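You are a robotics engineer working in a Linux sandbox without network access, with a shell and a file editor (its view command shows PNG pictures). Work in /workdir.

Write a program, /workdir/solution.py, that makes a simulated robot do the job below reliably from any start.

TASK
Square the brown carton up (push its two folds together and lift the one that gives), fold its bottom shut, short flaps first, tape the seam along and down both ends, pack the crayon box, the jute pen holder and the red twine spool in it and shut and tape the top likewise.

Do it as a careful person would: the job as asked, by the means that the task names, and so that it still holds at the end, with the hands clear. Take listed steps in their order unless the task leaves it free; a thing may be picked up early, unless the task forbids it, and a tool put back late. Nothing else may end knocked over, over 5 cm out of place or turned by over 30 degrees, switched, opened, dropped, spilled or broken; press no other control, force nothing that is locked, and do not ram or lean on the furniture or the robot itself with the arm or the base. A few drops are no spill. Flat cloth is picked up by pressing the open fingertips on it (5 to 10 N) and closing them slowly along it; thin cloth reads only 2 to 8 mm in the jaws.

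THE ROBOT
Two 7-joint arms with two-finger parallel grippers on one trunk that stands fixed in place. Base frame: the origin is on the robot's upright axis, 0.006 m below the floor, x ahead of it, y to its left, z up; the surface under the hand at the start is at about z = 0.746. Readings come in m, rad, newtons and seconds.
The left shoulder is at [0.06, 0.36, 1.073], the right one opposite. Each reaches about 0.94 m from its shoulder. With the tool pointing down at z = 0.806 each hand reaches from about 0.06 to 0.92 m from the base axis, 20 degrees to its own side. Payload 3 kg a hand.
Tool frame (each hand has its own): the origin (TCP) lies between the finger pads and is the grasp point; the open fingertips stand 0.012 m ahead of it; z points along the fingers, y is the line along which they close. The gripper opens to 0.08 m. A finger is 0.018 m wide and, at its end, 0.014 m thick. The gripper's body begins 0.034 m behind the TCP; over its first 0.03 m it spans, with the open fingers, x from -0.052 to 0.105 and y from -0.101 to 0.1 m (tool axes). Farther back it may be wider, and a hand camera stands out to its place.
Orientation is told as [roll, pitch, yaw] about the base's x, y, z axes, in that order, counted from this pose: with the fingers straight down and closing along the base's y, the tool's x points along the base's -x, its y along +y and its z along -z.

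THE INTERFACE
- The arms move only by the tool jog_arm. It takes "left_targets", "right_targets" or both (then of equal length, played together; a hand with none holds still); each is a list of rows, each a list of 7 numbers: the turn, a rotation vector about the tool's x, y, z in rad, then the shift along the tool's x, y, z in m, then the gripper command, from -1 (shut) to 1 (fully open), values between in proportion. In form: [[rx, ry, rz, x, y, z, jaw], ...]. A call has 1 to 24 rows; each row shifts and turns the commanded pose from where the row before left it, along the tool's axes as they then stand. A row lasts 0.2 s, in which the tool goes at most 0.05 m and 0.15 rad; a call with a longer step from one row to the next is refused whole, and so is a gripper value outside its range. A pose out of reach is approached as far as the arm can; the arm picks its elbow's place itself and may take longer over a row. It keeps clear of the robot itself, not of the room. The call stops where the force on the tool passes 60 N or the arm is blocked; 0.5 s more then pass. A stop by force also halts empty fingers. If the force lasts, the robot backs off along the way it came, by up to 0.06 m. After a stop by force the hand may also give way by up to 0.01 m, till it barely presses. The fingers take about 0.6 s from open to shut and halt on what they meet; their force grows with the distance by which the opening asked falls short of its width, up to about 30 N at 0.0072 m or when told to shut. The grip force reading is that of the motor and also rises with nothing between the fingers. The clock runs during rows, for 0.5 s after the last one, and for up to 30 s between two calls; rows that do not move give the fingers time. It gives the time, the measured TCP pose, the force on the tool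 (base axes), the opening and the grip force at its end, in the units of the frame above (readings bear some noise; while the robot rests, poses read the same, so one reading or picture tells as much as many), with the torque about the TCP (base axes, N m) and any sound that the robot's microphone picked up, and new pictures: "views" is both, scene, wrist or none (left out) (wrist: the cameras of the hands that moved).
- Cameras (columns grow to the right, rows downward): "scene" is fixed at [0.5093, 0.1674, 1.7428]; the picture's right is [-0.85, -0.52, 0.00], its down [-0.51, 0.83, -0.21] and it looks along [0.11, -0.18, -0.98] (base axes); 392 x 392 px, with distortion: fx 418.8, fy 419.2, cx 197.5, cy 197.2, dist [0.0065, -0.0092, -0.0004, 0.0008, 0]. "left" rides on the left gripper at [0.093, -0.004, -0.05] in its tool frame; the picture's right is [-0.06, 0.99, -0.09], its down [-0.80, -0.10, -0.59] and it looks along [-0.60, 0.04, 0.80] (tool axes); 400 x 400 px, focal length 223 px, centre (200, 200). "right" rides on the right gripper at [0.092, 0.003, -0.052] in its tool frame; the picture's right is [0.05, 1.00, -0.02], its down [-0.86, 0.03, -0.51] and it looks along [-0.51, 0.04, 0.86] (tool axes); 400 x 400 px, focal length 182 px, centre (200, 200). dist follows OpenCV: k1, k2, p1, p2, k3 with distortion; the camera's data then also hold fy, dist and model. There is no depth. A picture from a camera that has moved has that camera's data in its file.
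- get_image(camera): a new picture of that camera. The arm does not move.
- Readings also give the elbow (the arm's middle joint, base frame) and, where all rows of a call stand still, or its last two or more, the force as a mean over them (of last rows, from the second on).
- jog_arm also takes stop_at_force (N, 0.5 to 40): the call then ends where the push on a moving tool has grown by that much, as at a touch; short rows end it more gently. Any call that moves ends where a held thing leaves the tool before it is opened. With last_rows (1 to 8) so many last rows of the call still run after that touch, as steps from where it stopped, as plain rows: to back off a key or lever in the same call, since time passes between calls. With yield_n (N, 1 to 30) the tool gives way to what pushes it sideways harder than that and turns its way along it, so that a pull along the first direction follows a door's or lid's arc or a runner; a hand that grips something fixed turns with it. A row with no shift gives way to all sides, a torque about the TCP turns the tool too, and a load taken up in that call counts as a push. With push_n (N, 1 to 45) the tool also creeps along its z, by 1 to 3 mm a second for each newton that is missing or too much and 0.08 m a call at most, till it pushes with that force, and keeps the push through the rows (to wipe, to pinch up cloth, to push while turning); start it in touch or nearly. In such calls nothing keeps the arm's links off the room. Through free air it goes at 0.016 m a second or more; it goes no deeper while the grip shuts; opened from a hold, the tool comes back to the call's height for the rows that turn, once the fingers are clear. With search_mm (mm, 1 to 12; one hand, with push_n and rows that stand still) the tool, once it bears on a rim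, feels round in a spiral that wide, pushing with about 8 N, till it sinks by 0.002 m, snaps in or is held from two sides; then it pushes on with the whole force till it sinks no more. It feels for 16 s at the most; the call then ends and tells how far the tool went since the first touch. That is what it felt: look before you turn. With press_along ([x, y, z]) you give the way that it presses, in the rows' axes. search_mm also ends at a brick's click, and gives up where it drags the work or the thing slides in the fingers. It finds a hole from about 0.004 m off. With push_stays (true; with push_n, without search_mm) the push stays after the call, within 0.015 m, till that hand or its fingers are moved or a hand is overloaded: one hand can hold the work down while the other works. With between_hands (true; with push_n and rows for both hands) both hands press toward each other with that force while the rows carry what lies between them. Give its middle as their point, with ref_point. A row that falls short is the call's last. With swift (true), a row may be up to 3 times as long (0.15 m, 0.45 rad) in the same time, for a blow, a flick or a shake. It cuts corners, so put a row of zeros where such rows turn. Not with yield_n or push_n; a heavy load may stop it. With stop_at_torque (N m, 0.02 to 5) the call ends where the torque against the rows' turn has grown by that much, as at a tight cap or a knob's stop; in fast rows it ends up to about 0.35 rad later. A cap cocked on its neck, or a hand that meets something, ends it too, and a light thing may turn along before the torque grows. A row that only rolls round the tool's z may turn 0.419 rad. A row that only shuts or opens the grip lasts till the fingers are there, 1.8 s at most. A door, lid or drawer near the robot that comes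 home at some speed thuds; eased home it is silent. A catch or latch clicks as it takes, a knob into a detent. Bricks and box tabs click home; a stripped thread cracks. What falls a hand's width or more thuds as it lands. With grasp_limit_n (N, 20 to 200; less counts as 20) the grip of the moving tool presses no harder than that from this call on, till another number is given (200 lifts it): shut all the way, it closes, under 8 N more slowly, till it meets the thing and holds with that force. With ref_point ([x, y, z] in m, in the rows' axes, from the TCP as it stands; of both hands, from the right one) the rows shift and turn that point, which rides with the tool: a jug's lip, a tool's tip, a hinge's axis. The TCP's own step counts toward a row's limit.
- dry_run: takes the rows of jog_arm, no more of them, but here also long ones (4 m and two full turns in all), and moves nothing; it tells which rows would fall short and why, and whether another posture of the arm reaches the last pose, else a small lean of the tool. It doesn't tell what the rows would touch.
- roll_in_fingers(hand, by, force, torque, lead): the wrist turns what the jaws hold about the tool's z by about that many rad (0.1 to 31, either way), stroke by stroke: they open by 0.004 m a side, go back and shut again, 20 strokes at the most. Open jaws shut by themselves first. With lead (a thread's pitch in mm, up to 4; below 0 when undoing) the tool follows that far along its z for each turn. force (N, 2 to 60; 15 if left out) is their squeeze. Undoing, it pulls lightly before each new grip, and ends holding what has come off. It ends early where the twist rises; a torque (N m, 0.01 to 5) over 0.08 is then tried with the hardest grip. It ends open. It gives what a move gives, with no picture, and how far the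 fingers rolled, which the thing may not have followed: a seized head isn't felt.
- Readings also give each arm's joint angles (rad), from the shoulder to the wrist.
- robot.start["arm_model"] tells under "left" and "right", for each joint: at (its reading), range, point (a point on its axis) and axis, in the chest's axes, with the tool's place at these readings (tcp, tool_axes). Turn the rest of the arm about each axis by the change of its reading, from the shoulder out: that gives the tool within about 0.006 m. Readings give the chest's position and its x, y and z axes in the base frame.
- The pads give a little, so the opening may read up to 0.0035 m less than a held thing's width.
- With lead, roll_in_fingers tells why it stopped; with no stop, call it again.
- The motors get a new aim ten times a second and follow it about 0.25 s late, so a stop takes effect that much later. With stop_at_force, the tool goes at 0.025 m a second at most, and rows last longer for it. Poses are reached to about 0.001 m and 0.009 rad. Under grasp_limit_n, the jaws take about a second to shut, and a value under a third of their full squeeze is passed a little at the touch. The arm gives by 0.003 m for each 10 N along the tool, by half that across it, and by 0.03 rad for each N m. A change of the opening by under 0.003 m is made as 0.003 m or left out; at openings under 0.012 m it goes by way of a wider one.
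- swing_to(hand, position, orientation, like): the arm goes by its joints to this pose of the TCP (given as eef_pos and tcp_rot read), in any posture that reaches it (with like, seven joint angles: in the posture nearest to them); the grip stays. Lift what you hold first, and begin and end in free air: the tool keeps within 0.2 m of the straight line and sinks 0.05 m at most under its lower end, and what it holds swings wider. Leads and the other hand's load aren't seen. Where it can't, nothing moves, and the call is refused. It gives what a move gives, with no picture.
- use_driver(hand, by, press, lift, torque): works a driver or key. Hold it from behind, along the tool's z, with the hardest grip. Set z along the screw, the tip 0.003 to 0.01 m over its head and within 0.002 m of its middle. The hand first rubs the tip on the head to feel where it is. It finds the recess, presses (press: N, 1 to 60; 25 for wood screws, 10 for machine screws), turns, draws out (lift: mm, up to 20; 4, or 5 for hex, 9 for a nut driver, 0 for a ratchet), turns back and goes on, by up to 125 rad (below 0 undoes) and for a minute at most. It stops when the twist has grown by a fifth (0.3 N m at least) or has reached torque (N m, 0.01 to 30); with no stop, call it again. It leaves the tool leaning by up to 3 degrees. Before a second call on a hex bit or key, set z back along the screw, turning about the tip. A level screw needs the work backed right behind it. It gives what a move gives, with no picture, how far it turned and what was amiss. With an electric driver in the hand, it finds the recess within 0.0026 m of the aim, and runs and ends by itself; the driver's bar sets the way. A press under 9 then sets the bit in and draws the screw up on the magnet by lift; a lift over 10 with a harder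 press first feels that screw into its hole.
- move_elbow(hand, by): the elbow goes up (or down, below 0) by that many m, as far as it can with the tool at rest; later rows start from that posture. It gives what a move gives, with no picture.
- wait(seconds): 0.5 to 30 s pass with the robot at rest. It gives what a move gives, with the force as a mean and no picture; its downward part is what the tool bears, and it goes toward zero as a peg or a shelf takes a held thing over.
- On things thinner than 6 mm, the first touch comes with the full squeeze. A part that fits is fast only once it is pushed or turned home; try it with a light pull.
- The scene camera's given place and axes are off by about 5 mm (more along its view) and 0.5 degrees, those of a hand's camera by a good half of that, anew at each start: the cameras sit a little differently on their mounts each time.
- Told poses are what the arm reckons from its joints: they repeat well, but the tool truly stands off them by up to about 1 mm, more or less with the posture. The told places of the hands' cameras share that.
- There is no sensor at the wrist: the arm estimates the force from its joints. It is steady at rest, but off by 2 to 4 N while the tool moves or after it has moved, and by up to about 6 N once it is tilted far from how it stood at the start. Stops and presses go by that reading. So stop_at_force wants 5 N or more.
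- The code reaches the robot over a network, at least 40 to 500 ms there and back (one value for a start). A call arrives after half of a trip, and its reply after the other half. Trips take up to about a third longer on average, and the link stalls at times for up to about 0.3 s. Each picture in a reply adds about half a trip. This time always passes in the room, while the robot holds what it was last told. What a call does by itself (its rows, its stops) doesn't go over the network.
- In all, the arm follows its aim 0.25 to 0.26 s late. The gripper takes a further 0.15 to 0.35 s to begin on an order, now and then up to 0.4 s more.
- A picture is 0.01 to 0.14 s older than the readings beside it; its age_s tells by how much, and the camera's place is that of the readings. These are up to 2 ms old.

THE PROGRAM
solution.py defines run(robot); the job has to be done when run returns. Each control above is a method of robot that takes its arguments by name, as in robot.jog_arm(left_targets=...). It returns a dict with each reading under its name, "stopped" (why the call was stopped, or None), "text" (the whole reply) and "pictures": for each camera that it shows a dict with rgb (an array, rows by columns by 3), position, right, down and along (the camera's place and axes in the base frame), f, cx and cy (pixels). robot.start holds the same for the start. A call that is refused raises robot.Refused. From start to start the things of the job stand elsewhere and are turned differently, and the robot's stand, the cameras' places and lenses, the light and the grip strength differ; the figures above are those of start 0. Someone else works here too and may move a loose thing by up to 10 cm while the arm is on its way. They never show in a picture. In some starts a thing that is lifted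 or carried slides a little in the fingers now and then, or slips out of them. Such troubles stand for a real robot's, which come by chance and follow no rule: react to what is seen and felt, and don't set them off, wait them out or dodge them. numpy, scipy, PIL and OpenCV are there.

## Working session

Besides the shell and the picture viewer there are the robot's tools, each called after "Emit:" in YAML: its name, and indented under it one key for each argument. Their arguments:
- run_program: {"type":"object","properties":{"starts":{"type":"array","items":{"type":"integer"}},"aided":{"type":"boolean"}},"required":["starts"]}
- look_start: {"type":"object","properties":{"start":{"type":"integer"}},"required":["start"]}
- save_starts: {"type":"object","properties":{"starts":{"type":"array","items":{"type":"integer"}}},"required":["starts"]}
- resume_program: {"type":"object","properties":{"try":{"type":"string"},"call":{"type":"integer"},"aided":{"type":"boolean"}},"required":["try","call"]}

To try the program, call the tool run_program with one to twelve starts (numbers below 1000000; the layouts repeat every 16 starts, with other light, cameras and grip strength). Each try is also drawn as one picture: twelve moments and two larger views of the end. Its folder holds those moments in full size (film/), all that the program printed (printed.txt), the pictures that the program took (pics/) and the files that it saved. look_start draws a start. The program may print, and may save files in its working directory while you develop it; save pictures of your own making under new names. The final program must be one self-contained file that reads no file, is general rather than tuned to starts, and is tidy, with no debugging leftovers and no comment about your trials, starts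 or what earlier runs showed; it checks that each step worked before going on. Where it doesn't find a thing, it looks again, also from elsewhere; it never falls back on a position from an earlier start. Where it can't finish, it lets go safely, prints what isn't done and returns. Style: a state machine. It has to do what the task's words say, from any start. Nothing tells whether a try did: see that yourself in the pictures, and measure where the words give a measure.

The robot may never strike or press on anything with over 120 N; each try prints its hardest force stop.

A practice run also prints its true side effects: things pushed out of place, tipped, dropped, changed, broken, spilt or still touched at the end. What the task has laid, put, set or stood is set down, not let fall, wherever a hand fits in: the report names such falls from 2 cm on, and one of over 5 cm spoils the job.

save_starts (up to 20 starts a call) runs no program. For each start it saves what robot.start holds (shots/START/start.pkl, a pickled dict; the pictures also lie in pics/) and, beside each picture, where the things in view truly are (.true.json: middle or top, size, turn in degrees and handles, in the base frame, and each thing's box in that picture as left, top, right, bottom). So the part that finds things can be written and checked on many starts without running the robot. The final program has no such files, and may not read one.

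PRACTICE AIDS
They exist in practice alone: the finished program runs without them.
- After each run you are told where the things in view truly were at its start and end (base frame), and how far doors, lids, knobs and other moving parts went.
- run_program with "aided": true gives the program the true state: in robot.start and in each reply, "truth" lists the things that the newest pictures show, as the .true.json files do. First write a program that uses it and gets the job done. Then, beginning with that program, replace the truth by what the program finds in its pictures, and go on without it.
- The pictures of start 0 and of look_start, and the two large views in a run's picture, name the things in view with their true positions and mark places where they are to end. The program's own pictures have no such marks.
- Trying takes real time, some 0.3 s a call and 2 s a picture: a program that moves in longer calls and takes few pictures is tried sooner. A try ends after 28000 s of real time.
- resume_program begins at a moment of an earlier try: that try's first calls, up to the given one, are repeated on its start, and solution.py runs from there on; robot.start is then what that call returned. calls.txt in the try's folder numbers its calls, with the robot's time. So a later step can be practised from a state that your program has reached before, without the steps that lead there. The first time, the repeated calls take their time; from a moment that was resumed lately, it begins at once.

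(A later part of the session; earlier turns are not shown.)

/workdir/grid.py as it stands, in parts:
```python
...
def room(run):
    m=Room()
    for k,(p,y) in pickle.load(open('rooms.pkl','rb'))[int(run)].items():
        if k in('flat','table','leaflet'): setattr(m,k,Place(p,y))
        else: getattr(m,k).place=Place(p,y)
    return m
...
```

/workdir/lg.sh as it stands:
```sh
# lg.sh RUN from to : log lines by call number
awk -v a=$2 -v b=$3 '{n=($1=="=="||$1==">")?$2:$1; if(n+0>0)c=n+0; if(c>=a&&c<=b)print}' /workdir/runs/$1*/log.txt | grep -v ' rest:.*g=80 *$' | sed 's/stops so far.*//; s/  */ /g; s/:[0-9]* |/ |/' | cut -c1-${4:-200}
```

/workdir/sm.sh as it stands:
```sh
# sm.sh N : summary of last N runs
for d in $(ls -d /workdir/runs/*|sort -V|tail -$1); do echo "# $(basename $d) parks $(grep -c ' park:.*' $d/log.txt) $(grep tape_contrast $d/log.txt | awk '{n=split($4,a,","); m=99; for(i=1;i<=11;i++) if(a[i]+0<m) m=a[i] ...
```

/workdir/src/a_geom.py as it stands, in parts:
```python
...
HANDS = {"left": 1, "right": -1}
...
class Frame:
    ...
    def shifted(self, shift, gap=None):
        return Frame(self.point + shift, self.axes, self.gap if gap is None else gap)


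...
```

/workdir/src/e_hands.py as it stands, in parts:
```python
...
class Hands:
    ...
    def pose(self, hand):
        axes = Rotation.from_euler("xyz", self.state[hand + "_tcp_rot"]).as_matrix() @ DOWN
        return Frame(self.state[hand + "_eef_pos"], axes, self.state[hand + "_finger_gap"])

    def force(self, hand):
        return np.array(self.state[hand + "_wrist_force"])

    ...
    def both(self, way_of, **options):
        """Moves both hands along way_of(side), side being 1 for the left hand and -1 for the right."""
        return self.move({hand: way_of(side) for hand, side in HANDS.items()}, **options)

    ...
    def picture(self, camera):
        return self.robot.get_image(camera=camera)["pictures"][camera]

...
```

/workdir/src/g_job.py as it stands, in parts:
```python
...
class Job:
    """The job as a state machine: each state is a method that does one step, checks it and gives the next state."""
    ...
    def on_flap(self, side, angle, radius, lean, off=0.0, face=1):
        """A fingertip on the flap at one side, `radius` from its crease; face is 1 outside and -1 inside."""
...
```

Emit:
run_program:
  starts: [24,25,28,40,41,44,21,20]
  aided: true

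```text
start 24: the program ran to its end; ended at 542 s after 267 calls; force stops 1, the hardest at 78 N; side effects: none; picture: runs/071_start24/film.png
truly, at the start (base frame, m): brown carton middle [0.493, -0.445, 0.733], turned -132.0 degrees; crayon box middle [0.751, -0.341, 0.742], turned -10.0 degrees; brown carton inside top [0.458, -0.413, 0.81], turned -132.0 degrees; jute pen holder middle [0.569, -0.279, 0.765], turned 153.0 degrees; red twine spool middle [0.693, -0.146, 0.753], turned 11.0 degrees; brown carton back bottom flap middle [0.324, -0.494, 0.742], turned to 0.0 degrees (shut 90.0, open 0.0); brown carton back wall middle [0.392, -0.556, 0.742], turned to 178.0 degrees (shut 90.0, open 0.0); brown carton right bottom flap middle [0.304, -0.523, 0.735], turned to -0.0 degrees (shut 90.0, open 0.0); brown carton right wall middle [0.368, -0.582, 0.735], turned to 2.0 degrees (shut 90.0, open 0.0); brown carton back top flap middle [0.46, -0.617, 0.742], turned to 0.0 degrees (shut 90.0, open 0.0); brown carton front bottom flap middle [0.425, -0.383, 0.733], turned to 0.0 degrees (shut 90.0, open 0.0); brown carton right top flap middle [0.433, -0.64, 0.735], turned to -0.0 degrees (shut 90.0, open 0.0); brown carton left bottom flap middle [0.451, -0.36, 0.739], turned to 0.0 degrees (shut 90.0, open 0.0); brown carton left wall middle [0.516, -0.419, 0.739], turned to 2.0 degrees (shut 90.0, open 0.0); brown carton front top flap middle [0.56, -0.506, 0.733], turned to 0.0 degrees (shut 90.0, open 0.0); brown carton left top flap middle [0.581, -0.477, 0.739], turned to 0.0 degrees (shut 90.0, open 0.0)
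truly, at the end (base frame, m): brown carton middle [0.535, -0.203, 0.86], turned -174.0 degrees; crayon box middle [0.751, -0.341, 0.742], turned -10.0 degrees; jute pen holder middle [0.737, -0.226, 0.765], turned 153.0 degrees; red twine spool middle [0.711, -0.117, 0.753], turned 11.0 degrees; red tape gun middle [0.29, -0.779, 0.76], turned -44.0 degrees; brown carton front bottom flap middle [0.539, -0.234, 0.936], turned to 53.1 degrees (shut 90.0, open 0.0); brown carton right bottom flap middle [0.467, -0.29, 0.908], turned to 91.5 degrees (shut 90.0, open 0.0); brown carton right wall middle [0.429, -0.292, 0.86], turned to 87.4 degrees (shut 90.0, open 0.0); brown carton back bottom flap middle [0.542, -0.326, 0.936], turned to 52.7 degrees (shut 90.0, open 0.0); brown carton left bottom flap middle [0.614, -0.27, 0.909], turned to 89.9 degrees (shut 90.0, open 0.0); brown carton front top flap middle [0.535, -0.203, 0.769], turned to 0.3 degrees (shut 90.0, open 0.0)
truly, parts that move: brown carton back bottom flap turns from 90 (shut) to 0 (open) degrees: 0 at the start, -0.1 to 90.3 on the way, 52.7 at the end; brown carton back wall turns from 90 (shut) to 0 (open) degrees: 178 at the start, 85.8 to 178 on the way, 92.6 at the end; brown carton right bottom flap turns from 90 (shut) to 0 (open) degrees: -0 at the start, -0 to 172 on the way, 91.5 at the end; brown carton right wall turns from 90 (shut) to 0 (open) degrees: 2 at the start, 2 to 94.2 on the way, 87.4 at the end; brown carton back top flap turns from 90 (shut) to 0 (open) degrees: 0 at the start, -1.3 to 1.7 on the way, 1.2 at the end; brown carton front bottom flap turns from 90 (shut) to 0 (open) degrees: 0 at the start, 0 to 90.3 on the way, 53.1 at the end; brown carton right top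 flap turns from 90 (shut) to 0 (open) degrees: -0 at the start, -0 to -0 on the way, -0 at the end; brown carton left bottom flap turns from 90 (shut) to 0 (open) degrees: 0 at the start, 0 to 170.4 on the way, 89.9 at the end

start 25: the program ran to its end; ended at 439 s after 237 calls; force stops 0; side effects: none; picture: runs/071_start25/film.png
truly, at the start (base frame, m): brown carton middle [0.494, -0.051, 0.743], turned -87.0 degrees; crayon box middle [0.675, 0.24, 0.754], turned -153.0 degrees; brown carton inside top [0.447, -0.053, 0.82], turned -87.0 degrees; jute pen holder middle [0.54, 0.223, 0.777], turned 162.0 degrees; red twine spool middle [0.486, 0.124, 0.763], turned -13.0 degrees; brown carton back top flap middle [0.594, -0.195, 0.752], turned to 0.0 degrees (shut 90.0, open 0.0); brown carton right top flap middle [0.592, -0.23, 0.746], turned to -0.0 degrees (shut 90.0, open 0.0); brown carton back wall middle [0.503, -0.2, 0.752], turned to 178.0 degrees (shut 90.0, open 0.0); carton leaflet middle [0.833, -0.125, 0.874], turned -95.0 degrees; brown carton right wall middle [0.505, -0.236, 0.746], turned to 2.0 degrees (shut 90.0, open 0.0); brown carton front top flap middle [0.585, -0.045, 0.743], turned to 0.0 degrees (shut 90.0, open 0.0); red tape gun middle [0.536, -0.422, 0.77], turned 64.0 degrees; brown carton left top flap middle [0.579, -0.01, 0.75], turned to 0.0 degrees (shut 90.0, open 0.0); brown carton back bottom flap middle [0.412, -0.206, 0.752], turned to 0.0 degrees (shut 90.0, open 0.0); brown carton right bottom flap middle [0.417, -0.24, 0.746], turned to -0.0 degrees (shut 90.0, open 0.0); brown carton left wall middle [0.492, -0.016, 0.75], turned to 2.0 degrees (shut 90.0, open 0.0)
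truly, at the end (base frame, m): brown carton middle [0.481, 0.108, 0.87], turned 171.0 degrees; crayon box middle [0.695, 0.234, 0.754], turned -135.0 degrees; jute pen holder middle [0.633, 0.375, 0.777], turned 162.0 degrees; red twine spool middle [0.4, 0.306, 0.763], turned -13.0 degrees; brown carton back bottom flap middle [0.455, -0.013, 0.948], turned to 50.7 degrees (shut 90.0, open 0.0); brown carton front bottom flap middle [0.477, 0.079, 0.948], turned to 50.8 degrees (shut 90.0, open 0.0); brown carton right bottom flap middle [0.393, 0.043, 0.918], turned to 91.7 degrees (shut 90.0, open 0.0); brown carton back wall middle [0.451, -0.042, 0.87], turned to 92.6 degrees (shut 90.0, open 0.0); brown carton right wall middle [0.356, 0.051, 0.87], turned to 87.4 degrees (shut 90.0, open 0.0); brown carton left bottom flap middle [0.539, 0.023, 0.919], turned to 91.0 degrees (shut 90.0, open 0.0); brown carton right top flap middle [0.356, 0.051, 0.783], turned to -0.0 degrees (shut 90.0, open 0.0); brown carton back top flap middle [0.451, -0.042, 0.779], turned to 0.5 degrees (shut 90.0, open 0.0); brown carton front top flap middle [0.481, 0.108, 0.779], turned to 1.0 degrees (shut 90.0, open 0.0)
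truly, parts that move: brown carton back top flap turns from 90 (shut) to 0 (open) degrees: 0 at the start, -0.4 to 0.6 on the way, 0.5 at the end; brown carton right top flap turns from 90 (shut) to 0 (open) degrees: -0 at the start, -0 to -0 on the way, -0 at the end; brown carton back wall turns from 90 (shut) to 0 (open) degrees: 178 at the start, 86.7 to 178 on the way, 92.6 at the end; brown carton right wall turns from 90 (shut) to 0 (open) degrees: 2 at the start, 2 to 93.3 on the way, 87.4 at the end; brown carton front top flap turns from 90 (shut) to 0 (open) degrees: 0 at the start, 0 to 1 on the way, 1 at the end; brown carton left top flap turns from 90 (shut) to 0 (open) degrees: 0 at the start, 0 to 0 on the way, 0 at the end; brown carton back bottom flap turns from 90 (shut) to 0 (open) degrees: 0 at the start, -0.1 to 90.4 on the way, 50.7 at the end; brown carton right bottom flap turns from 90 (shut) to 0 (open) degrees: -0 at the start, -0 to 172 on the way, 91.7 at the end

start 28: the program ran to its end; ended at 787 s after 381 calls; force stops 0; side effects: none; picture: runs/071_start28/film.png
truly, at the start (base frame, m): brown carton middle [0.654, 0.095, 0.743], turned -73.0 degrees; crayon box middle [0.799, 0.305, 0.753], turned -97.0 degrees; brown carton inside top [0.609, 0.081, 0.819], turned -73.0 degrees; jute pen holder middle [0.647, 0.431, 0.776], turned 128.0 degrees; red twine spool middle [0.542, 0.292, 0.763], turned 97.0 degrees; brown carton back bottom flap middle [0.611, -0.075, 0.752], turned to 0.0 degrees (shut 90.0, open 0.0); brown carton front bottom flap middle [0.567, 0.068, 0.743], turned to 0.0 degrees (shut 90.0, open 0.0); brown carton left bottom flap middle [0.56, 0.103, 0.749], turned to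 0.0 degrees (shut 90.0, open 0.0); brown carton right bottom flap middle [0.625, -0.108, 0.745], turned to -0.0 degrees (shut 90.0, open 0.0); brown carton back wall middle [0.698, -0.049, 0.752], turned to 178.0 degrees (shut 90.0, open 0.0); brown carton left wall middle [0.644, 0.128, 0.749], turned to 2.0 degrees (shut 90.0, open 0.0); brown carton right wall middle [0.708, -0.083, 0.745], turned to 2.0 degrees (shut 90.0, open 0.0); brown carton back top flap middle [0.785, -0.022, 0.752], turned to 0.0 degrees (shut 90.0, open 0.0); brown carton front top flap middle [0.742, 0.121, 0.743], turned to 0.0 degrees (shut 90.0, open 0.0); brown carton left top flap middle [0.728, 0.154, 0.749], turned to 0.0 degrees (shut 90.0, open 0.0); brown carton right top flap middle [0.792, -0.057, 0.745], turned to -0.0 degrees (shut 90.0, open 0.0)
truly, at the end (base frame, m): brown carton middle [0.652, 0.074, 0.796], turned -18.0 degrees; brown carton left top flap middle [0.562, 0.024, 0.845], turned to 90.2 degrees (shut 90.0, open 0.0); brown carton front top flap middle [0.641, 0.038, 0.849], turned to 90.3 degrees (shut 90.0, open 0.0); brown carton back top flap middle [0.623, -0.038, 0.849], turned to 90.3 degrees (shut 90.0, open 0.0); brown carton back wall middle [0.611, -0.074, 0.796], turned to 92.6 degrees (shut 90.0, open 0.0); brown carton left wall middle [0.525, 0.034, 0.796], turned to 87.4 degrees (shut 90.0, open 0.0); brown carton right top flap middle [0.701, -0.024, 0.845], turned to 90.2 degrees (shut 90.0, open 0.0); brown carton right wall middle [0.738, -0.034, 0.796], turned to 87.4 degrees (shut 90.0, open 0.0)
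truly, parts that move: brown carton back bottom flap turns from 90 (shut) to 0 (open) degrees: 0 at the start, -1.4 to 90.4 on the way, 90 at the end; brown carton front bottom flap turns from 90 (shut) to 0 (open) degrees: 0 at the start, -1.5 to 90.3 on the way, 90 at the end; brown carton left bottom flap turns from 90 (shut) to 0 (open) degrees: 0 at the start, 0 to 172 on the way, 89.7 at the end; brown carton right bottom flap turns from 90 (shut) to 0 (open) degrees: -0 at the start, -0 to 172 on the way, 89.7 at the end; brown carton back wall turns from 90 (shut) to 0 (open) degrees: 178 at the start, 87 to 178 on the way, 92.6 at the end; brown carton left wall turns from 90 (shut) to 0 (open) degrees: 2 at the start, 2 to 93 on the way, 87.4 at the end; brown carton right wall turns from 90 (shut) to 0 (open) degrees: 2 at the start, 2 to 93 on the way, 87.4 at the end; brown carton back top flap turns from 90 (shut) to 0 (open) degrees: 0 at the start, -97.7 to 90.3 on the way, 90.3 at the end

start 40: the program ran to its end; ended at 846 s after 454 calls; force stops 0; side effects: none; picture: runs/071_start40/film.png
truly, at the start (base frame, m): crayon box middle [0.751, -0.341, 0.742], turned -10.0 degrees; brown carton inside top [0.458, -0.413, 0.81], turned -132.0 degrees; jute pen holder middle [0.569, -0.279, 0.765], turned 153.0 degrees; red twine spool middle [0.693, -0.146, 0.753], turned 11.0 degrees; brown carton back bottom flap middle [0.324, -0.494, 0.742], turned to 0.0 degrees (shut 90.0, open 0.0); brown carton back wall middle [0.392, -0.556, 0.742], turned to 178.0 degrees (shut 90.0, open 0.0); brown carton right bottom flap middle [0.304, -0.523, 0.735], turned to -0.0 degrees (shut 90.0, open 0.0); brown carton right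 wall middle [0.368, -0.582, 0.735], turned to 2.0 degrees (shut 90.0, open 0.0); brown carton front bottom flap middle [0.425, -0.383, 0.733], turned to 0.0 degrees (shut 90.0, open 0.0); brown carton left bottom flap middle [0.451, -0.36, 0.739], turned to 0.0 degrees (shut 90.0, open 0.0); brown carton left wall middle [0.516, -0.419, 0.739], turned to 2.0 degrees (shut 90.0, open 0.0); brown carton back top flap middle [0.46, -0.617, 0.742], turned to 0.0 degrees (shut 90.0, open 0.0); brown carton front top flap middle [0.56, -0.506, 0.733], turned to 0.0 degrees (shut 90.0, open 0.0); brown carton left top flap middle [0.581, -0.477, 0.739], turned to 0.0 degrees (shut 90.0, open 0.0)
truly, at the end (base frame, m): jute pen holder middle [0.491, -0.271, 0.765], turned 173.0 degrees; carton leaflet middle [0.72, -0.707, 0.864], turned -129.0 degrees
truly, parts that move: brown carton back bottom flap turns from 90 (shut) to 0 (open) degrees: 0 at the start, 0 to 90.4 on the way, 90.2 at the end; brown carton back wall turns from 90 (shut) to 0 (open) degrees: 178 at the start, 83.8 to 178 on the way, 92.5 at the end; brown carton right bottom flap turns from 90 (shut) to 0 (open) degrees: -0 at the start, -0 to 172 on the way, 89.9 at the end; brown carton right wall turns from 90 (shut) to 0 (open) degrees: 2 at the start, 2 to 96.2 on the way, 87.5 at the end; brown carton front bottom flap turns from 90 (shut) to 0 (open) degrees: 0 at the start, 0 to 90.3 on the way, 90.3 at the end; brown carton left bottom flap turns from 90 (shut) to 0 (open) degrees: 0 at the start, 0 to 172 on the way, 90 at the end; brown carton left wall turns from 90 (shut) to 0 (open) degrees: 2 at the start, 2 to 96.2 on the way, 87.5 at the end; brown carton back top flap turns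 from 90 (shut) to 0 (open) degrees: 0 at the start, -97.1 to 1.9 on the way, -48.5 at the end

start 41: the program ran to its end; ended at 344 s after 191 calls; force stops 0; side effects: none; picture: runs/071_start41/film.png
truly, at the start (base frame, m): brown carton middle [0.494, -0.051, 0.743], turned -87.0 degrees; crayon box middle [0.675, 0.24, 0.754], turned -153.0 degrees; brown carton inside top [0.447, -0.053, 0.82], turned -87.0 degrees; jute pen holder middle [0.54, 0.223, 0.777], turned 162.0 degrees; red twine spool middle [0.486, 0.124, 0.763], turned -13.0 degrees; carton leaflet middle [0.833, -0.125, 0.874], turned -95.0 degrees; brown carton back top flap middle [0.594, -0.195, 0.752], turned to 0.0 degrees (shut 90.0, open 0.0); brown carton right top flap middle [0.592, -0.23, 0.746], turned to -0.0 degrees (shut 90.0, open 0.0); brown carton back wall middle [0.503, -0.2, 0.752], turned to 178.0 degrees (shut 90.0, open 0.0); brown carton right wall middle [0.505, -0.236, 0.746], turned to 2.0 degrees (shut 90.0, open 0.0); red tape gun middle [0.536, -0.422, 0.77], turned 64.0 degrees; brown carton front top flap middle [0.585, -0.045, 0.743], turned to 0.0 degrees (shut 90.0, open 0.0); brown carton left top flap middle [0.579, -0.01, 0.75], turned to 0.0 degrees (shut 90.0, open 0.0); brown carton back bottom flap middle [0.412, -0.206, 0.752], turned to 0.0 degrees (shut 90.0, open 0.0); brown carton right bottom flap middle [0.417, -0.24, 0.746], turned to -0.0 degrees (shut 90.0, open 0.0); brown carton left wall middle [0.492, -0.016, 0.75], turned to 2.0 degrees (shut 90.0, open 0.0)
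truly, at the end (base frame, m): brown carton middle [0.379, 0.052, 0.87], turned -95.0 degrees; crayon box middle [0.675, 0.24, 0.754], turned -153.0 degrees; brown carton inside top [0.455, 0.046, 0.917], turned -95.0 degrees; jute pen holder middle [0.617, 0.376, 0.777], turned 162.0 degrees; red twine spool middle [0.485, 0.37, 0.763], turned -18.0 degrees; brown carton front bottom flap middle [0.378, 0.052, 0.962], turned to -1.5 degrees (shut 90.0, open 0.0); brown carton left bottom flap middle [0.46, 0.125, 0.946], turned to 46.0 degrees (shut 90.0, open 0.0); brown carton right bottom flap middle [0.45, -0.044, 0.947], turned to 45.1 degrees (shut 90.0, open 0.0); brown carton left wall middle [0.464, 0.152, 0.87], turned to 85.5 degrees (shut 90.0, open 0.0); brown carton right wall middle [0.446, -0.071, 0.87], turned to 85.5 degrees (shut 90.0, open 0.0); brown carton back bottom flap middle [0.532, 0.028, 0.962], turned to -1.5 degrees (shut 90.0, open 0.0); brown carton back wall middle [0.531, 0.028, 0.87], turned to 94.5 degrees (shut 90.0, open 0.0); brown carton left top flap middle [0.464, 0.152, 0.783], turned to 0.0 degrees (shut 90.0, open 0.0); brown carton right top flap middle [0.446, -0.071, 0.783], turned to -0.0 degrees (shut 90.0, open 0.0); brown carton front top flap middle [0.38, 0.052, 0.779], turned to 1.5 degrees (shut 90.0, open 0.0); brown carton back top flap middle [0.53, 0.028, 0.779], turned to 0.5 degrees (shut 90.0, open 0.0)
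truly, parts that move: brown carton back top flap turns from 90 (shut) to 0 (open) degrees: 0 at the start, 0 to 1.9 on the way, 0.5 at the end; brown carton right top flap turns from 90 (shut) to 0 (open) degrees: -0 at the start, -0 to -0 on the way, -0 at the end; brown carton back wall turns from 90 (shut) to 0 (open) degrees: 178 at the start, 85.8 to 178 on the way, 94.5 at the end; brown carton right wall turns from 90 (shut) to 0 (open) degrees: 2 at the start, 2 to 94.2 on the way, 85.5 at the end; brown carton front top flap turns from 90 (shut) to 0 (open) degrees: 0 at the start, 0 to 2.4 on the way, 1.5 at the end; brown carton left top flap turns from 90 (shut) to 0 (open) degrees: 0 at the start, 0 to 0 on the way, 0 at the end; brown carton back bottom flap turns from 90 (shut) to 0 (open) degrees: 0 at the start, -2.5 to 0 on the way, -1.5 at the end; brown carton right bottom flap turns from 90 (shut) to 0 (open) degrees: -0 at the start, -0 to 79.7 on the way, 45.1 at the end

start 44: the program ran to its end; ended at 901 s after 391 calls; force stops 0; side effects: none; picture: runs/071_start44/film.png
truly, at the start (base frame, m): brown carton middle [0.654, 0.095, 0.743], turned -73.0 degrees; crayon box middle [0.799, 0.306, 0.753], turned -97.0 degrees; brown carton inside top [0.609, 0.081, 0.819], turned -73.0 degrees; jute pen holder middle [0.647, 0.431, 0.776], turned 128.0 degrees; red twine spool middle [0.542, 0.292, 0.763], turned 97.0 degrees; brown carton front bottom flap middle [0.567, 0.068, 0.743], turned to 0.0 degrees (shut 90.0, open 0.0); brown carton back bottom flap middle [0.611, -0.075, 0.752], turned to 0.0 degrees (shut 90.0, open 0.0); brown carton left bottom flap middle [0.56, 0.103, 0.749], turned to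 0.0 degrees (shut 90.0, open 0.0); brown carton right bottom flap middle [0.625, -0.108, 0.745], turned to -0.0 degrees (shut 90.0, open 0.0); brown carton back wall middle [0.698, -0.049, 0.752], turned to 178.0 degrees (shut 90.0, open 0.0); brown carton left wall middle [0.644, 0.128, 0.749], turned to 2.0 degrees (shut 90.0, open 0.0); brown carton right wall middle [0.708, -0.082, 0.745], turned to 2.0 degrees (shut 90.0, open 0.0)
truly, at the end (base frame, m): brown carton middle [0.651, 0.071, 0.796], turned -18.0 degrees; brown carton left top flap middle [0.561, 0.021, 0.844], turned to 91.7 degrees (shut 90.0, open 0.0); brown carton front top flap middle [0.639, 0.035, 0.849], turned to 90.4 degrees (shut 90.0, open 0.0); brown carton back top flap middle [0.622, -0.041, 0.849], turned to 90.3 degrees (shut 90.0, open 0.0); brown carton back wall middle [0.61, -0.077, 0.796], turned to 92.6 degrees (shut 90.0, open 0.0); brown carton left wall middle [0.524, 0.031, 0.796], turned to 87.4 degrees (shut 90.0, open 0.0); brown carton right top flap middle [0.7, -0.027, 0.844], turned to 91.3 degrees (shut 90.0, open 0.0); brown carton right wall middle [0.737, -0.037, 0.796], turned to 87.4 degrees (shut 90.0, open 0.0)
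truly, parts that move: brown carton front bottom flap turns from 90 (shut) to 0 (open) degrees: 0 at the start, 0 to 90.3 on the way, 90 at the end; brown carton back bottom flap turns from 90 (shut) to 0 (open) degrees: 0 at the start, 0 to 90.4 on the way, 90 at the end; brown carton left bottom flap turns from 90 (shut) to 0 (open) degrees: 0 at the start, 0 to 167.3 on the way, 89.7 at the end; brown carton right bottom flap turns from 90 (shut) to 0 (open) degrees: -0 at the start, -0 to 172 on the way, 89.7 at the end; brown carton back wall turns from 90 (shut) to 0 (open) degrees: 178 at the start, 82.6 to 178 on the way, 92.6 at the end; brown carton left wall turns from 90 (shut) to 0 (open) degrees: 2 at the start, 2 to 97.4 on the way, 87.4 at the end; brown carton right wall turns from 90 (shut) to 0 (open) degrees: 2 at the start, 2 to 97.4 on the way, 87.4 at the end; brown carton left top flap turns from 90 (shut) to 0 (open) degrees: 0 at the start, 0 to 171.6 on the way, 91.7 at the end

start 21: the program ran to its end; ended at 821 s after 373 calls; force stops 0; side effects: none; picture: runs/071_start21/film.png
truly, at the start (base frame, m): brown carton middle [0.632, -0.045, 0.744], turned -71.0 degrees; crayon box middle [0.731, 0.229, 0.754], turned -50.0 degrees; brown carton inside top [0.587, -0.06, 0.821], turned -71.0 degrees; jute pen holder middle [0.574, 0.218, 0.777], turned 55.0 degrees; red twine spool middle [0.576, 0.343, 0.763], turned 98.0 degrees; brown carton back bottom flap middle [0.594, -0.217, 0.753], turned to 0.0 degrees (shut 90.0, open 0.0); brown carton back wall middle [0.68, -0.187, 0.753], turned to 178.0 degrees (shut 90.0, open 0.0); brown carton front bottom flap middle [0.545, -0.075, 0.744], turned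 to 0.0 degrees (shut 90.0, open 0.0); brown carton left bottom flap middle [0.538, -0.04, 0.751], turned to 0.0 degrees (shut 90.0, open 0.0); brown carton left wall middle [0.621, -0.012, 0.751], turned to 2.0 degrees (shut 90.0, open 0.0); brown carton back top flap middle [0.767, -0.158, 0.753], turned to 0.0 degrees (shut 90.0, open 0.0); brown carton front top flap middle [0.718, -0.016, 0.744], turned to 0.0 degrees (shut 90.0, open 0.0); brown carton left top flap middle [0.703, 0.016, 0.751], turned to 0.0 degrees (shut 90.0, open 0.0); red tape gun middle [0.603, -0.435, 0.771], turned 40.0 degrees; carton leaflet middle [0.921, -0.099, 0.875], turned -82.0 degrees
truly, at the end (base frame, m): brown carton middle [0.547, 0.077, 0.797], turned -6.0 degrees; brown carton left top flap middle [0.468, 0.009, 0.846], turned to 90.6 degrees (shut 90.0, open 0.0); brown carton front top flap middle [0.542, 0.039, 0.85], turned to 90.4 degrees (shut 90.0, open 0.0); brown carton back top flap middle [0.54, -0.039, 0.85], turned to 90.3 degrees (shut 90.0, open 0.0); brown carton left wall middle [0.43, 0.012, 0.797], turned to 87.5 degrees (shut 90.0, open 0.0); brown carton back wall middle [0.536, -0.077, 0.797], turned to 92.5 degrees (shut 90.0, open 0.0); brown carton right top flap middle [0.614, -0.01, 0.845], turned to 92.2 degrees (shut 90.0, open 0.0); brown carton right wall middle [0.653, -0.012, 0.797], turned to 87.5 degrees (shut 90.0, open 0.0)
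truly, parts that move: brown carton back bottom flap turns from 90 (shut) to 0 (open) degrees: 0 at the start, 0 to 90.4 on the way, 90 at the end; brown carton back wall turns from 90 (shut) to 0 (open) degrees: 178 at the start, 85.1 to 178 on the way, 92.5 at the end; brown carton front bottom flap turns from 90 (shut) to 0 (open) degrees: 0 at the start, 0 to 90.3 on the way, 90 at the end; brown carton left bottom flap turns from 90 (shut) to 0 (open) degrees: 0 at the start, 0 to 168.5 on the way, 89.7 at the end; brown carton left wall turns from 90 (shut) to 0 (open) degrees: 2 at the start, 2 to 94.9 on the way, 87.5 at the end; brown carton back top flap turns from 90 (shut) to 0 (open) degrees: 0 at the start, -96.9 to 90.4 on the way, 90.3 at the end; brown carton front top flap turns from 90 (shut) to 0 (open) degrees: 0 at the start, -97.1 to 90.4 on the way, 90.4 at the end; brown carton left top flap turns from 90 (shut) to 0 (open) degrees: 0 at the start, 0 to 170.6 on the way, 90.6 at the end

start 20: the program ran to its end; ended at 733 s after 373 calls; force stops 0; side effects: none; picture: runs/071_start20/film.png
truly, at the start (base frame, m): brown carton middle [0.601, 0.001, 0.732], turned -69.0 degrees; crayon box middle [0.729, 0.299, 0.743], turned 104.0 degrees; brown carton inside top [0.557, -0.016, 0.809], turned -69.0 degrees; jute pen holder middle [0.537, 0.234, 0.764], turned -150.0 degrees; red twine spool middle [0.622, 0.339, 0.753], turned 15.0 degrees; brown carton back bottom flap middle [0.57, -0.172, 0.741], turned to 0.0 degrees (shut 90.0, open 0.0); brown carton back wall middle [0.655, -0.139, 0.741], turned to 178.0 degrees (shut 90.0, open 0.0); brown carton front bottom flap middle [0.516, -0.032, 0.732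], turned to 0.0 degrees (shut 90.0, open 0.0); brown carton left bottom flap middle [0.507, 0.002, 0.739], turned to 0.0 degrees (shut 90.0, open 0.0); brown carton back top flap middle [0.74, -0.106, 0.741], turned to 0.0 degrees (shut 90.0, open 0.0); brown carton left wall middle [0.589, 0.033, 0.739], turned to 2.0 degrees (shut 90.0, open 0.0); red tape gun middle [0.677, -0.371, 0.76], turned 35.0 degrees; brown carton front top flap middle [0.686, 0.034, 0.732], turned to 0.0 degrees (shut 90.0, open 0.0); brown carton left top flap middle [0.67, 0.065, 0.739], turned to 0.0 degrees (shut 90.0, open 0.0)
truly, at the end (base frame, m): brown carton middle [0.597, 0.067, 0.785], turned -9.0 degrees; brown carton left top flap middle [0.516, 0.003, 0.835], turned to 90.3 degrees (shut 90.0, open 0.0); brown carton front top flap middle [0.591, 0.029, 0.838], turned to 90.3 degrees (shut 90.0, open 0.0); brown carton back top flap middle [0.586, -0.048, 0.838], turned to 90.3 degrees (shut 90.0, open 0.0); brown carton left wall middle [0.478, 0.007, 0.785], turned to 87.5 degrees (shut 90.0, open 0.0); brown carton back wall middle [0.58, -0.086, 0.785], turned to 92.5 degrees (shut 90.0, open 0.0); brown carton right top flap middle [0.661, -0.022, 0.835], turned to 90.2 degrees (shut 90.0, open 0.0); brown carton right wall middle [0.699, -0.026, 0.785], turned to 87.5 degrees (shut 90.0, open 0.0)
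truly, parts that move: brown carton back bottom flap turns from 90 (shut) to 0 (open) degrees: 0 at the start, -0.2 to 90.3 on the way, 90 at the end; brown carton back wall turns from 90 (shut) to 0 (open) degrees: 178 at the start, 84.2 to 178 on the way, 92.5 at the end; brown carton front bottom flap turns from 90 (shut) to 0 (open) degrees: 0 at the start, 0 to 90.3 on the way, 90 at the end; brown carton left bottom flap turns from 90 (shut) to 0 (open) degrees: 0 at the start, 0 to 165.8 on the way, 89.7 at the end; brown carton back top flap turns from 90 (shut) to 0 (open) degrees: 0 at the start, -96.9 to 90.3 on the way, 90.3 at the end; brown carton left wall turns from 90 (shut) to 0 (open) degrees: 2 at the start, 2 to 95.8 on the way, 87.5 at the end; brown carton front top flap turns from 90 (shut) to 0 (open) degrees: 0 at the start, -96.4 to 90.3 on the way, 90.3 at the end; brown carton left top flap turns from 90 (shut) to 0 (open) degrees: 0 at the start, 0 to 171.2 on the way, 90.3 at the end
```

```bash
cd /workdir; bash sm.sh 8
```

```text
# 071_start20 parks 1 [161: 23 25,24 13,12][373: 24 24,22 8,8] snaps 2
    373 !! Done.
# 071_start21 parks 1 [162: 29 26,26 14,15][373: 26 22,21 10,10] snaps 2
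    373 !! Done.
# 071_start24 parks 2  snaps 0
    147 !! stopped in row 8 (left hand): the force on the tool passed its limit at 78 N (the readings are from after the stop) (fo
    148 !! tape: stopped in row 1 (left hand): the arm was blocked (forearm on the other arm)
    186 !! tape: stopped in row 6 (right hand): the held thing left the tool
    226 !! the right upper arm leant on something, up to 22 N
    227 !! tape: the right upper arm leant on something, up to 14 N
    265 !! tape: stopped in row 6 (right hand): the held thing left the tool
    267 !! Not done: shutting and taping the bottom, packing the crayon box, packing the twine spool, packing the pen holder, shut
# 071_start25 parks 4  snaps 0
    153 !! tape: stopped in row 6 (right hand): the held thing left the tool
    164 !! retrieve: the tape gun is not to be seen
    199 !! tape: the tape gun is out of reach
    216 !! tape: the tape gun is out of reach
    234 !! tape: the tape gun is out of reach
    237 !! Not done: shutting and taping the bottom, packing the crayon box, packing the twine spool, packing the pen holder, shut
# 071_start28 parks 1 [163: 23 33,32 13,14][381: 23 30,31 7,5] snaps 2
    381 !! Done.
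# 071_start40 parks 2 [225: 28 24,22 16,14] snaps 1
    132 !! the right upper arm leant on something, up to 15 N
    133 !! tape: the right upper arm leant on something, up to 15 N
    298 !! pack: the crayon box is not where it seems to be
    337 !! pack: the crayon box is not where it seems to be
    402 !! pack: stopped in row 4 (right hand): the held thing left the tool
    452 !! pack: the carton does not stand as it should
    454 !! Not done: shutting and taping the top
# 071_start41 parks 3  snaps 0
    112 !! fold_short: the short flaps bind
    135 !! fold_short: the short flaps bind
    158 !! fold_short: the short flaps bind
    181 !! fold_short: the short flaps bind
    191 !! Not done: shutting and taping the bottom, packing the crayon box, packing the twine spool, packing the pen holder, shut
# 071_start44 parks 1 [161: 29 29,30 12,11][391: 28 27,28 8,8] snaps 2
    391 !! Done.
```

```bash
cd /workdir; bash lg.sh 071_start24 141 148 200; grep -h "^  147" runs/071_start24/log.txt | cut -c100-; grep "!! stopped" runs/071_start24/log.txt|cut -c120-; echo; bash lg.sh 071_start40 127 133 160; awk '$1>=129 && $1<=133' runs/071_start40/joints.txt; echo; bash lg.sh 071_start41 100 112 170; echo;  grep -h "left the tool" runs/071*/log.txt | grep -v '!!' | sed 's/row.*comman//' | cut -c1-200
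```

```text
 141 take | r 240,-780,761 F=0,1,2 g=22 T=-0.00 
 142 tape | r 240,-780,811 F=1,0,-5 g=22 T=0.05 gun:284,-792,810/-38
 144 tape | r 731,-267,1176 F=-3,1,-6 g=22 T=0.45 gun:745,-265,1131/-178/t90
 145 hold_seam | l 469,-288,988 F=0,-1,2 g=80 
 146 hold_seam | l 470,-289,928 e=1,-1,11 r=1 F=-1,0,15 g=79 BB=87 FB=89 LB=90
 147 lay_strip | r 779,-264,1035 e=-2,-3,8 r=1 F=-4,1,-6 g=22 T=0.35 row 8 (left hand): passed its limit at 78 N (the readings ar FB=88 wall:544,-355,860/0 gun:780,-263,988/-177/t90 the right upper ar
!! stopped in row 8 (left hand): the force on the tool passed its limit at 78 N (the readings are from after the stop) (forearm on the other arm); the commanded pose is now the measured one
 148 tape | r 779,-265,1035 e=-27,-3,-12 r=0 F=-4,2,-6 g=22 T=0.42 row 1 (left hand): the arm was blocked (forearm on the other BB=85 FB=86 carton:539,-201,860/-176/t90 the right upper arm leant on so
!! tape: stopped in row 1 (left hand): the arm was blocked (forearm on the other arm); the commanded pose is now the measured one
ed its limit at 78 N (the readings ar FB=88 wall:544,-355,860/0 gun:780,-263,988/-177/t90 the right upper arm leant on something, up to 42 N
(forearm on the other arm); the commanded pose is now the measured one

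 128 tape | r 730,-260,1176 F=1,0,1 g=22 T=-0.26 gun:744,-258,1131/-170/t90
 129 hold_seam | l 468,-281,987 F=1,1,-3 g=80 
 130 hold_seam | l 469,-282,928 e=1,-1,11 r=1 F=-1,-2,15 g=78 BB=88 FB=89
 131 lay_strip | r 781,-256,1026 F=0,0,1 g=22 T=-0.38 BB=89 FB=90 gun:780,-256,979/-175/t90
 132 push_at | r 800,-256,1006 F=0,0,2 g=22 T=-0.48 BB=90 gun:791,-256,960/-176/t90 the right upper arm leant on something, up to 15 N
!! the right upper arm leant on something, up to 15 N
 133 tape | r 828,-253,1016 F=0,2,2 g=22 T=-0.38 gun:818,-253,970/-176/t90 the right upper arm leant on something, up to 15 N
!! tape: the right upper arm leant on something, up to 15 N
129 [0.819, 0.812, 0.304, 1.096, -0.23, 1.269, 1.18] [0.2359, 0.1359, 1.2331] [-0.147, 0.546, -0.049, 1.459, 1.478, 1.822, 1.208] [0.291, -0.3979, 1.2999]
130 [0.817, 0.857, 0.29, 1.173, -0.241, 1.134, 1.189] [0.242, 0.132, 1.22] [-0.148, 0.546, -0.049, 1.461, 1.478, 1.822, 1.208] [0.291, -0.3979, 1.2999]
131 [0.817, 0.857, 0.29, 1.173, -0.241, 1.136, 1.189] [0.242, 0.132, 1.22] [-0.148, 0.909, -0.024, 1.208, 1.461, 1.782, 1.412] [0.3559, -0.4058, 1.2021]
132 [0.817, 0.859, 0.29, 1.173, -0.243, 1.14, 1.189] [0.242, 0.132, 1.22] [-0.15, 1.026, -0.014, 1.058, 1.468, 1.778, 1.623] [0.369, -0.4079, 1.166]
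133 [0.817, 0.859, 0.29, 1.173, -0.241, 1.138, 1.189] [0.242, 0.132, 1.22] [-0.208, 1.182, 0.145, 0.782, 1.363, 1.735, 1.758] [0.3792, -0.4149, 1.1169]

 > 104 fitted 0.58 across 458,41,742/-3.5 (0, 3, 0, 0) skew 0 moved -2,-2 err 0,-3
== 104 fold_short t=197 FT=1 LW=88
 105 fold_short | l 473,211,962 F=-2,2,2 g=60 | r 462,-130,962 F=2,0,1 g=60 
 106 fold_short | l 470,155,949 F=-4,3,5 g=60 | r 467,-74,950 F=1,-3,6 g=60 LB=44 RB=42 LW=87 wall:535,30,870/0
 107 fold_short | l 469,149,939 F=-3,0,7 g=60 | r 466,-68,939 F=1,0,8 g=60 LB=59 RB=57
 108 fold_short | l 471,153,930 e=1,-7,24 r=1 F=-2,3,7 g=60 | r 467,-72,930 e=1,7,25 r=1 F=2,-2,5 g=60 row 7 (left hand): changed by as much as was asked; the comm LB=78 
 109 fold_short | l 474,148,935 F=-2,2,4 g=60 | r 460,-68,935 F=2,-1,2 g=60 LB=64 RB=62
 110 fold_short | l 475,150,930 e=-1,-9,24 r=1 F=-1,2,5 g=60 | r 460,-70,929 e=0,9,24 r=0 F=0,-2,6 g=59 row 6 (right hand): changed by as much as was asked; the com LB=80
 111 fold_short | l 479,148,935 F=-2,2,4 g=60 | r 455,-67,935 F=1,-2,2 g=60 LB=64 RB=62
 112 fold_short | l 479,150,929 e=-1,-9,23 r=0 F=-2,2,6 g=60 | r 457,-69,930 e=1,10,24 r=0 F=1,-2,5 g=59 row 6 (right hand): changed by as much as was asked; the com LB=8
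!! fold_short: the short flaps bind

  186 tape:1309 | r 240,-779,806 e=0,0,-4 r=0 F=0,0,-2 g=0   
  265 tape:1309 | r 239,-776,811 F=0,0,-2 g=0   gun:290,-779,760/-44
  153 tape:1310 | r 471,-243,1180 e=-185,-246,-5 r=12 F=0,1,0 g=0 thud  gun:581,-251,770/-157/t177
  402 pack:1360 | r 737,-229,890 e=242,46,-63 r=16 F=-1,0,2 g=41   holder:738,-225,765/157
```

```bash
cd /workdir && for r in runs/07[01]*; do echo -n "${r:5} "; grep "fold_short:" $r/log.txt | head -5 | tail -3 | sed 's/.*| l [^F]*F=\([^ ]*\).*| r [^F]*F=\([^ ]*\).*/\1 \2 |/' | tr '\n' ' '; echo; done; awk '$1>=106 && $1<=112' runs/071_start41/log.txt | sed 's/.*g=[0-9]* //; s/row.*comman//'; awk '$1>=106 && $1<=110' runs/071_start41/joints.txt; grep -n "^10[678]" runs/071_start41/calls.txt | cut -c1-300
```

```text
070_start17 -2,-2,7 3,-1,8 | 1,-8,6 1,4,6 | 0,-7,5 1,2,8 | 
070_start19 0,2,6 2,1,6 | 0,-1,7 1,3,9 | 0,-3,2 0,4,2 | 
070_start20 0,-3,6 -2,2,6 | 0,-7,3 -2,4,7 | 1,-5,1 1,7,7 | 
070_start21 -1,-1,5 -1,-1,6 | 0,-8,4 -1,6,10 | 0,-7,6 -2,4,5 | 
070_start22 1,2,6 -2,0,6 | 0,-3,8 1,3,7 | 2,-6,5 0,6,6 | 
070_start23 -1,0,7 0,-1,6 | 0,-5,4 3,4,4 | 0,-3,5 1,4,5 | 
070_start24 
070_start25 -2,-2,10 0,-2,7 | 0,-5,6 -1,5,6 | 0,-6,5 0,8,6 | 
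070_start28 -1,-1,4 2,-3,5 | -2,-9,0 3,7,2 | -2,-14,3 3,13,1 | 
070_start30 1,-2,6 1,2,8 | 0,-10,4 2,6,2 | 1,-16,12 -1,12,2 | 
071_start20 0,-2,4 -2,2,5 | -2,-6,3 -1,5,6 | -1,-4,4 -2,5,8 | 
071_start21 -1,-4,6 0,0,7 | 0,-8,4 -1,4,6 | 0,-5,7 -2,5,5 | 
071_start24 -1,-1,7 -1,2,6 | -1,-3,5 -1,4,6 | 1,-5,6 0,7,2 | 
071_start25 -2,-1,9 0,0,10 | 0,-6,7 0,7,8 | 1,-8,4 1,5,5 | 
071_start28 -1,-2,4 1,-1,6 | 0,-2,2 0,-1,3 | 0,-1,1 1,-2,2 | 
071_start40 2,-1,4 2,2,6 | -1,-4,4 0,5,7 | 1,-6,2 1,4,3 | 
071_start41 -3,0,7 1,0,8 | -2,3,7 2,-2,5 | -2,2,4 2,-1,2 | 
071_start44 0,2,4 3,-1,5 | 0,-4,3 2,4,6 | 2,-2,2 2,5,7 | 
  LB=44 RB=42 LW=87 wall:535,30,870/0
  LB=59 RB=57
 row 7 (left hand): changed by as much as was asked; the comm LB=78 RB=75
  LB=64 RB=62
 row 6 (right hand): changed by as much as was asked; the com LB=80 RB=78
  LB=64 RB=62
 row 6 (right hand): changed by as much as was asked; the com LB=81 RB=79
106 [0.661, -0.087, -0.332, 2.564, 0.939, 0.724, -0.864] [0.116, 0.3499, 1.3949] [0.873, -0.028, -0.319, 2.517, 1.117, 0.543, -0.723] [0.1249, -0.3231, 1.391]
107 [0.674, -0.063, -0.309, 2.564, 0.922, 0.674, -0.831] [0.1211, 0.3431, 1.393] [0.883, 0.009, -0.304, 2.503, 1.065, 0.515, -0.665] [0.1311, -0.3129, 1.3881]
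108 [0.674, -0.049, -0.264, 2.567, 0.625, 0.59, -0.548] [0.123, 0.3369, 1.3929] [0.895, 0.026, -0.3, 2.499, 0.681, 0.48, -0.309] [0.1331, -0.307, 1.3869]
109 [0.667, -0.042, -0.295, 2.548, 0.899, 0.663, -0.815] [0.1261, 0.3378, 1.3918] [0.881, 0.005, -0.286, 2.52, 1.051, 0.49, -0.648] [0.1289, -0.3118, 1.389]
110 [0.672, -0.038, -0.257, 2.555, 0.599, 0.581, -0.536] [0.1261, 0.334, 1.392] [0.892, 0.019, -0.286, 2.508, 0.637, 0.483, -0.265] [0.132, -0.308, 1.387]
106:106 204.8 s jog_arm
107:107 206.4 s jog_arm
108:108 208.6 s jog_arm
```

```bash
cd /workdir && cat build.py; cat > x.py <<'E'
def fold_short(self):
    hands, carton = self.hands, self.carton
    squaring = self.room.backed * carton.place.ahead
    def through(stations, drag=0.0):
        return lambda side: [self.on_flap(side, *s).shifted(side * (drag - 0.005) * squaring) for s in stations]
    for s in [(68,.044,30),(75, 0.042, 28),(80,.04,25),(85,.038,22.5), (90, 0.036, 20),(97,.034,20), (105, 0.032, 20), (120, 0.03, 20)]:
        hands.both(through([s]), step=0.003)
        if np.linalg.norm(hands.force('left'))>35: break
    hands.picture('scene'); hands.picture('left'); hands.picture('right')
Job.fold_short=fold_short
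_r=Job.run
def _run(j,s): j.hands.aim={h:j.hands.pose(h) for h in HANDS}; _r(j,s)
Job.run=_run
E
python3 build.py from=runs/071_start41/s104_fold_short.pkl x=x.py
```

```text
"""build.py final | build.py [stop=a,b] [from=runs/X/sNNN_state.pkl]"""
import sys,glob,base64,zlib,os
o=dict(a.split('=') if '=' in a else (a,1) for a in sys.argv[1:])
s=''.join(open(f).read() for f in sorted(glob.glob('/workdir/src/?_*.py')))
if 'final' not in o:
    r=None
    if 'from' in o: f=glob.glob(o['from'])[0]; r=(int(os.path.basename(f)[1:4]),base64.b64encode(zlib.compress(open(f,'rb').read())).decode()); print(f)
    s+=open('/workdir/src/dev.py').read()+f"RESUME={r!r}\nSTOP={str(o.get('stop','')).split(',')!r}\n"
if 'x' in o: s+=open(o['x']).read()
open('/workdir/solution.py','w').write(s); compile(s,'solution.py','exec')
runs/071_start41/s104_fold_short.pkl
```

Emit:
resume_program:
  try: "071_start41"
  call: 107
  aided: true

```text
start 41: the program ran to its end; ended at 216 s after 11 calls; force stops 0; side effects: carton left bottom is still touched; carton right bottom is still touched; picture: runs/072_start41/film.png
truly, at the start (base frame, m): brown carton middle [0.494, -0.051, 0.743], turned -87.0 degrees; crayon box middle [0.675, 0.24, 0.754], turned -153.0 degrees; brown carton inside top [0.447, -0.053, 0.82], turned -87.0 degrees; jute pen holder middle [0.54, 0.223, 0.777], turned 162.0 degrees; red twine spool middle [0.486, 0.124, 0.763], turned -13.0 degrees; carton leaflet middle [0.833, -0.125, 0.874], turned -95.0 degrees; brown carton back top flap middle [0.594, -0.195, 0.752], turned to 0.0 degrees (shut 90.0, open 0.0); brown carton right top flap middle [0.592, -0.23, 0.746], turned to -0.0 degrees (shut 90.0, open 0.0); brown carton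 back wall middle [0.503, -0.2, 0.752], turned to 178.0 degrees (shut 90.0, open 0.0); brown carton right wall middle [0.505, -0.236, 0.746], turned to 2.0 degrees (shut 90.0, open 0.0); red tape gun middle [0.536, -0.422, 0.77], turned 64.0 degrees; brown carton front top flap middle [0.585, -0.045, 0.743], turned to 0.0 degrees (shut 90.0, open 0.0); brown carton left top flap middle [0.579, -0.01, 0.75], turned to 0.0 degrees (shut 90.0, open 0.0); brown carton back bottom flap middle [0.412, -0.206, 0.752], turned to 0.0 degrees (shut 90.0, open 0.0); brown carton right bottom flap middle [0.417, -0.24, 0.746], turned to -0.0 degrees (shut 90.0, open 0.0); brown carton left wall middle [0.492, -0.016, 0.75], turned to 2.0 degrees (shut 90.0, open 0.0)
truly, at the end (base frame, m): brown carton middle [0.382, 0.053, 0.87], turned -96.0 degrees; crayon box middle [0.675, 0.24, 0.754], turned -153.0 degrees; brown carton inside top [0.459, 0.045, 0.917], turned -96.0 degrees; brown carton left bottom flap middle [0.465, 0.118, 0.904], turned to 113.3 degrees (shut 90.0, open 0.0); brown carton left wall middle [0.47, 0.153, 0.87], turned to 87.4 degrees (shut 90.0, open 0.0); brown carton right bottom flap middle [0.452, -0.036, 0.902], turned to 117.3 degrees (shut 90.0, open 0.0); brown carton right wall middle [0.447, -0.069, 0.87], turned to 87.4 degrees (shut 90.0, open 0.0); brown carton left top flap middle [0.47, 0.153, 0.783], turned to 0.0 degrees (shut 90.0, open 0.0); brown carton right top flap middle [0.446, -0.069, 0.783], turned to -0.0 degrees (shut 90.0, open 0.0); brown carton back wall middle [0.534, 0.03, 0.87], turned to 92.6 degrees (shut 90.0, open 0.0); brown carton back bottom flap middle [0.535, 0.03, 0.962], turned to -0.7 degrees (shut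 90.0, open 0.0); brown carton front bottom flap middle [0.382, 0.053, 0.962], turned to -0.8 degrees (shut 90.0, open 0.0); brown carton back top flap middle [0.534, 0.03, 0.779], turned to 0.6 degrees (shut 90.0, open 0.0); brown carton front top flap middle [0.383, 0.053, 0.779], turned to 0.7 degrees (shut 90.0, open 0.0); red tape gun middle [0.478, -0.439, 0.77], turned 60.0 degrees; carton leaflet middle [0.833, -0.125, 0.874], turned -95.0 degrees
truly, parts that move: brown carton back top flap turns from 90 (shut) to 0 (open) degrees: 0 at the start, 0 to 1 on the way, 0.6 at the end; brown carton right top flap turns from 90 (shut) to 0 (open) degrees: -0 at the start, -0 to -0 on the way, -0 at the end; brown carton back wall turns from 90 (shut) to 0 (open) degrees: 178 at the start, 85.8 to 178 on the way, 92.6 at the end; brown carton right wall turns from 90 (shut) to 0 (open) degrees: 2 at the start, 2 to 94.2 on the way, 87.4 at the end; brown carton front top flap turns from 90 (shut) to 0 (open) degrees: 0 at the start, 0 to 0.8 on the way, 0.7 at the end; brown carton left top flap turns from 90 (shut) to 0 (open) degrees: 0 at the start, 0 to 0 on the way, 0 at the end; brown carton back bottom flap turns from 90 (shut) to 0 (open) degrees: 0 at the start, -0.7 to 0 on the way, -0.7 at the end; brown carton right bottom flap turns from 90 (shut) to 0 (open) degrees: -0 at the start, -0 to 117.3 on the way, 117.3 at the end
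```

```bash
cd /workdir && bash lg.sh 072 0 999 190
```

```text
== 104 fold_short t=206 LB=59 RB=57 FT=1 LW=87 carton:382,53,870/-96/t90 wall:534,30,870/0 box:675,240,754/-153 spool:485,370,763/-18 holder:617,376,777/162
 105 fold_short | l 470,149,933 F=-4,0,8 g=60 | r 466,-69,934 F=1,0,8 g=60 LB=67 RB=64
 106 fold_short | l 470,148,930 F=-2,-1,10 g=60 | r 466,-68,931 F=2,0,10 g=60 LB=73 RB=70
 107 fold_short | l 470,149,930 F=-2,-2,10 g=60 | r 466,-69,930 F=2,1,11 g=60 LB=76 RB=73
 108 fold_short | l 471,150,929 F=-2,-3,12 g=60 | r 467,-70,929 e=0,0,3 r=1 F=2,4,12 g=60 LB=79 RB=77
 109 fold_short | l 471,151,929 e=1,-2,5 r=0 F=-2,-6,16 g=61 | r 467,-71,929 e=1,1,4 r=0 F=1,5,15 g=60 LB=80 RB=79
 110 fold_short | l 471,152,928 e=1,-3,6 r=1 F=-3,-7,20 g=61 | r 466,-72,928 e=0,1,6 r=1 F=2,5,18 g=60 LB=82 RB=80
 111 fold_short | l 471,153,927 e=1,-3,8 r=1 F=-2,-8,22 g=61 | r 467,-73,927 e=1,2,9 r=1 F=1,6,22 g=61 LB=83 RB=81
 112 fold_short | l 471,157,914 F=-3,-2,8 g=60 | r 465,-77,913 F=1,2,8 g=60 LB=113 RB=117
!! Not done: shutting and taping the bottom, packing the crayon box, packing the twine spool, packing the pen holder, shutting and taping the top
== end 115 BB=-1 FB=-1 LB=113 RB=117 BT=1 FT=1 LW=87 gun:478,-439,770/60 leaflet:833,-125,874/-95
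```

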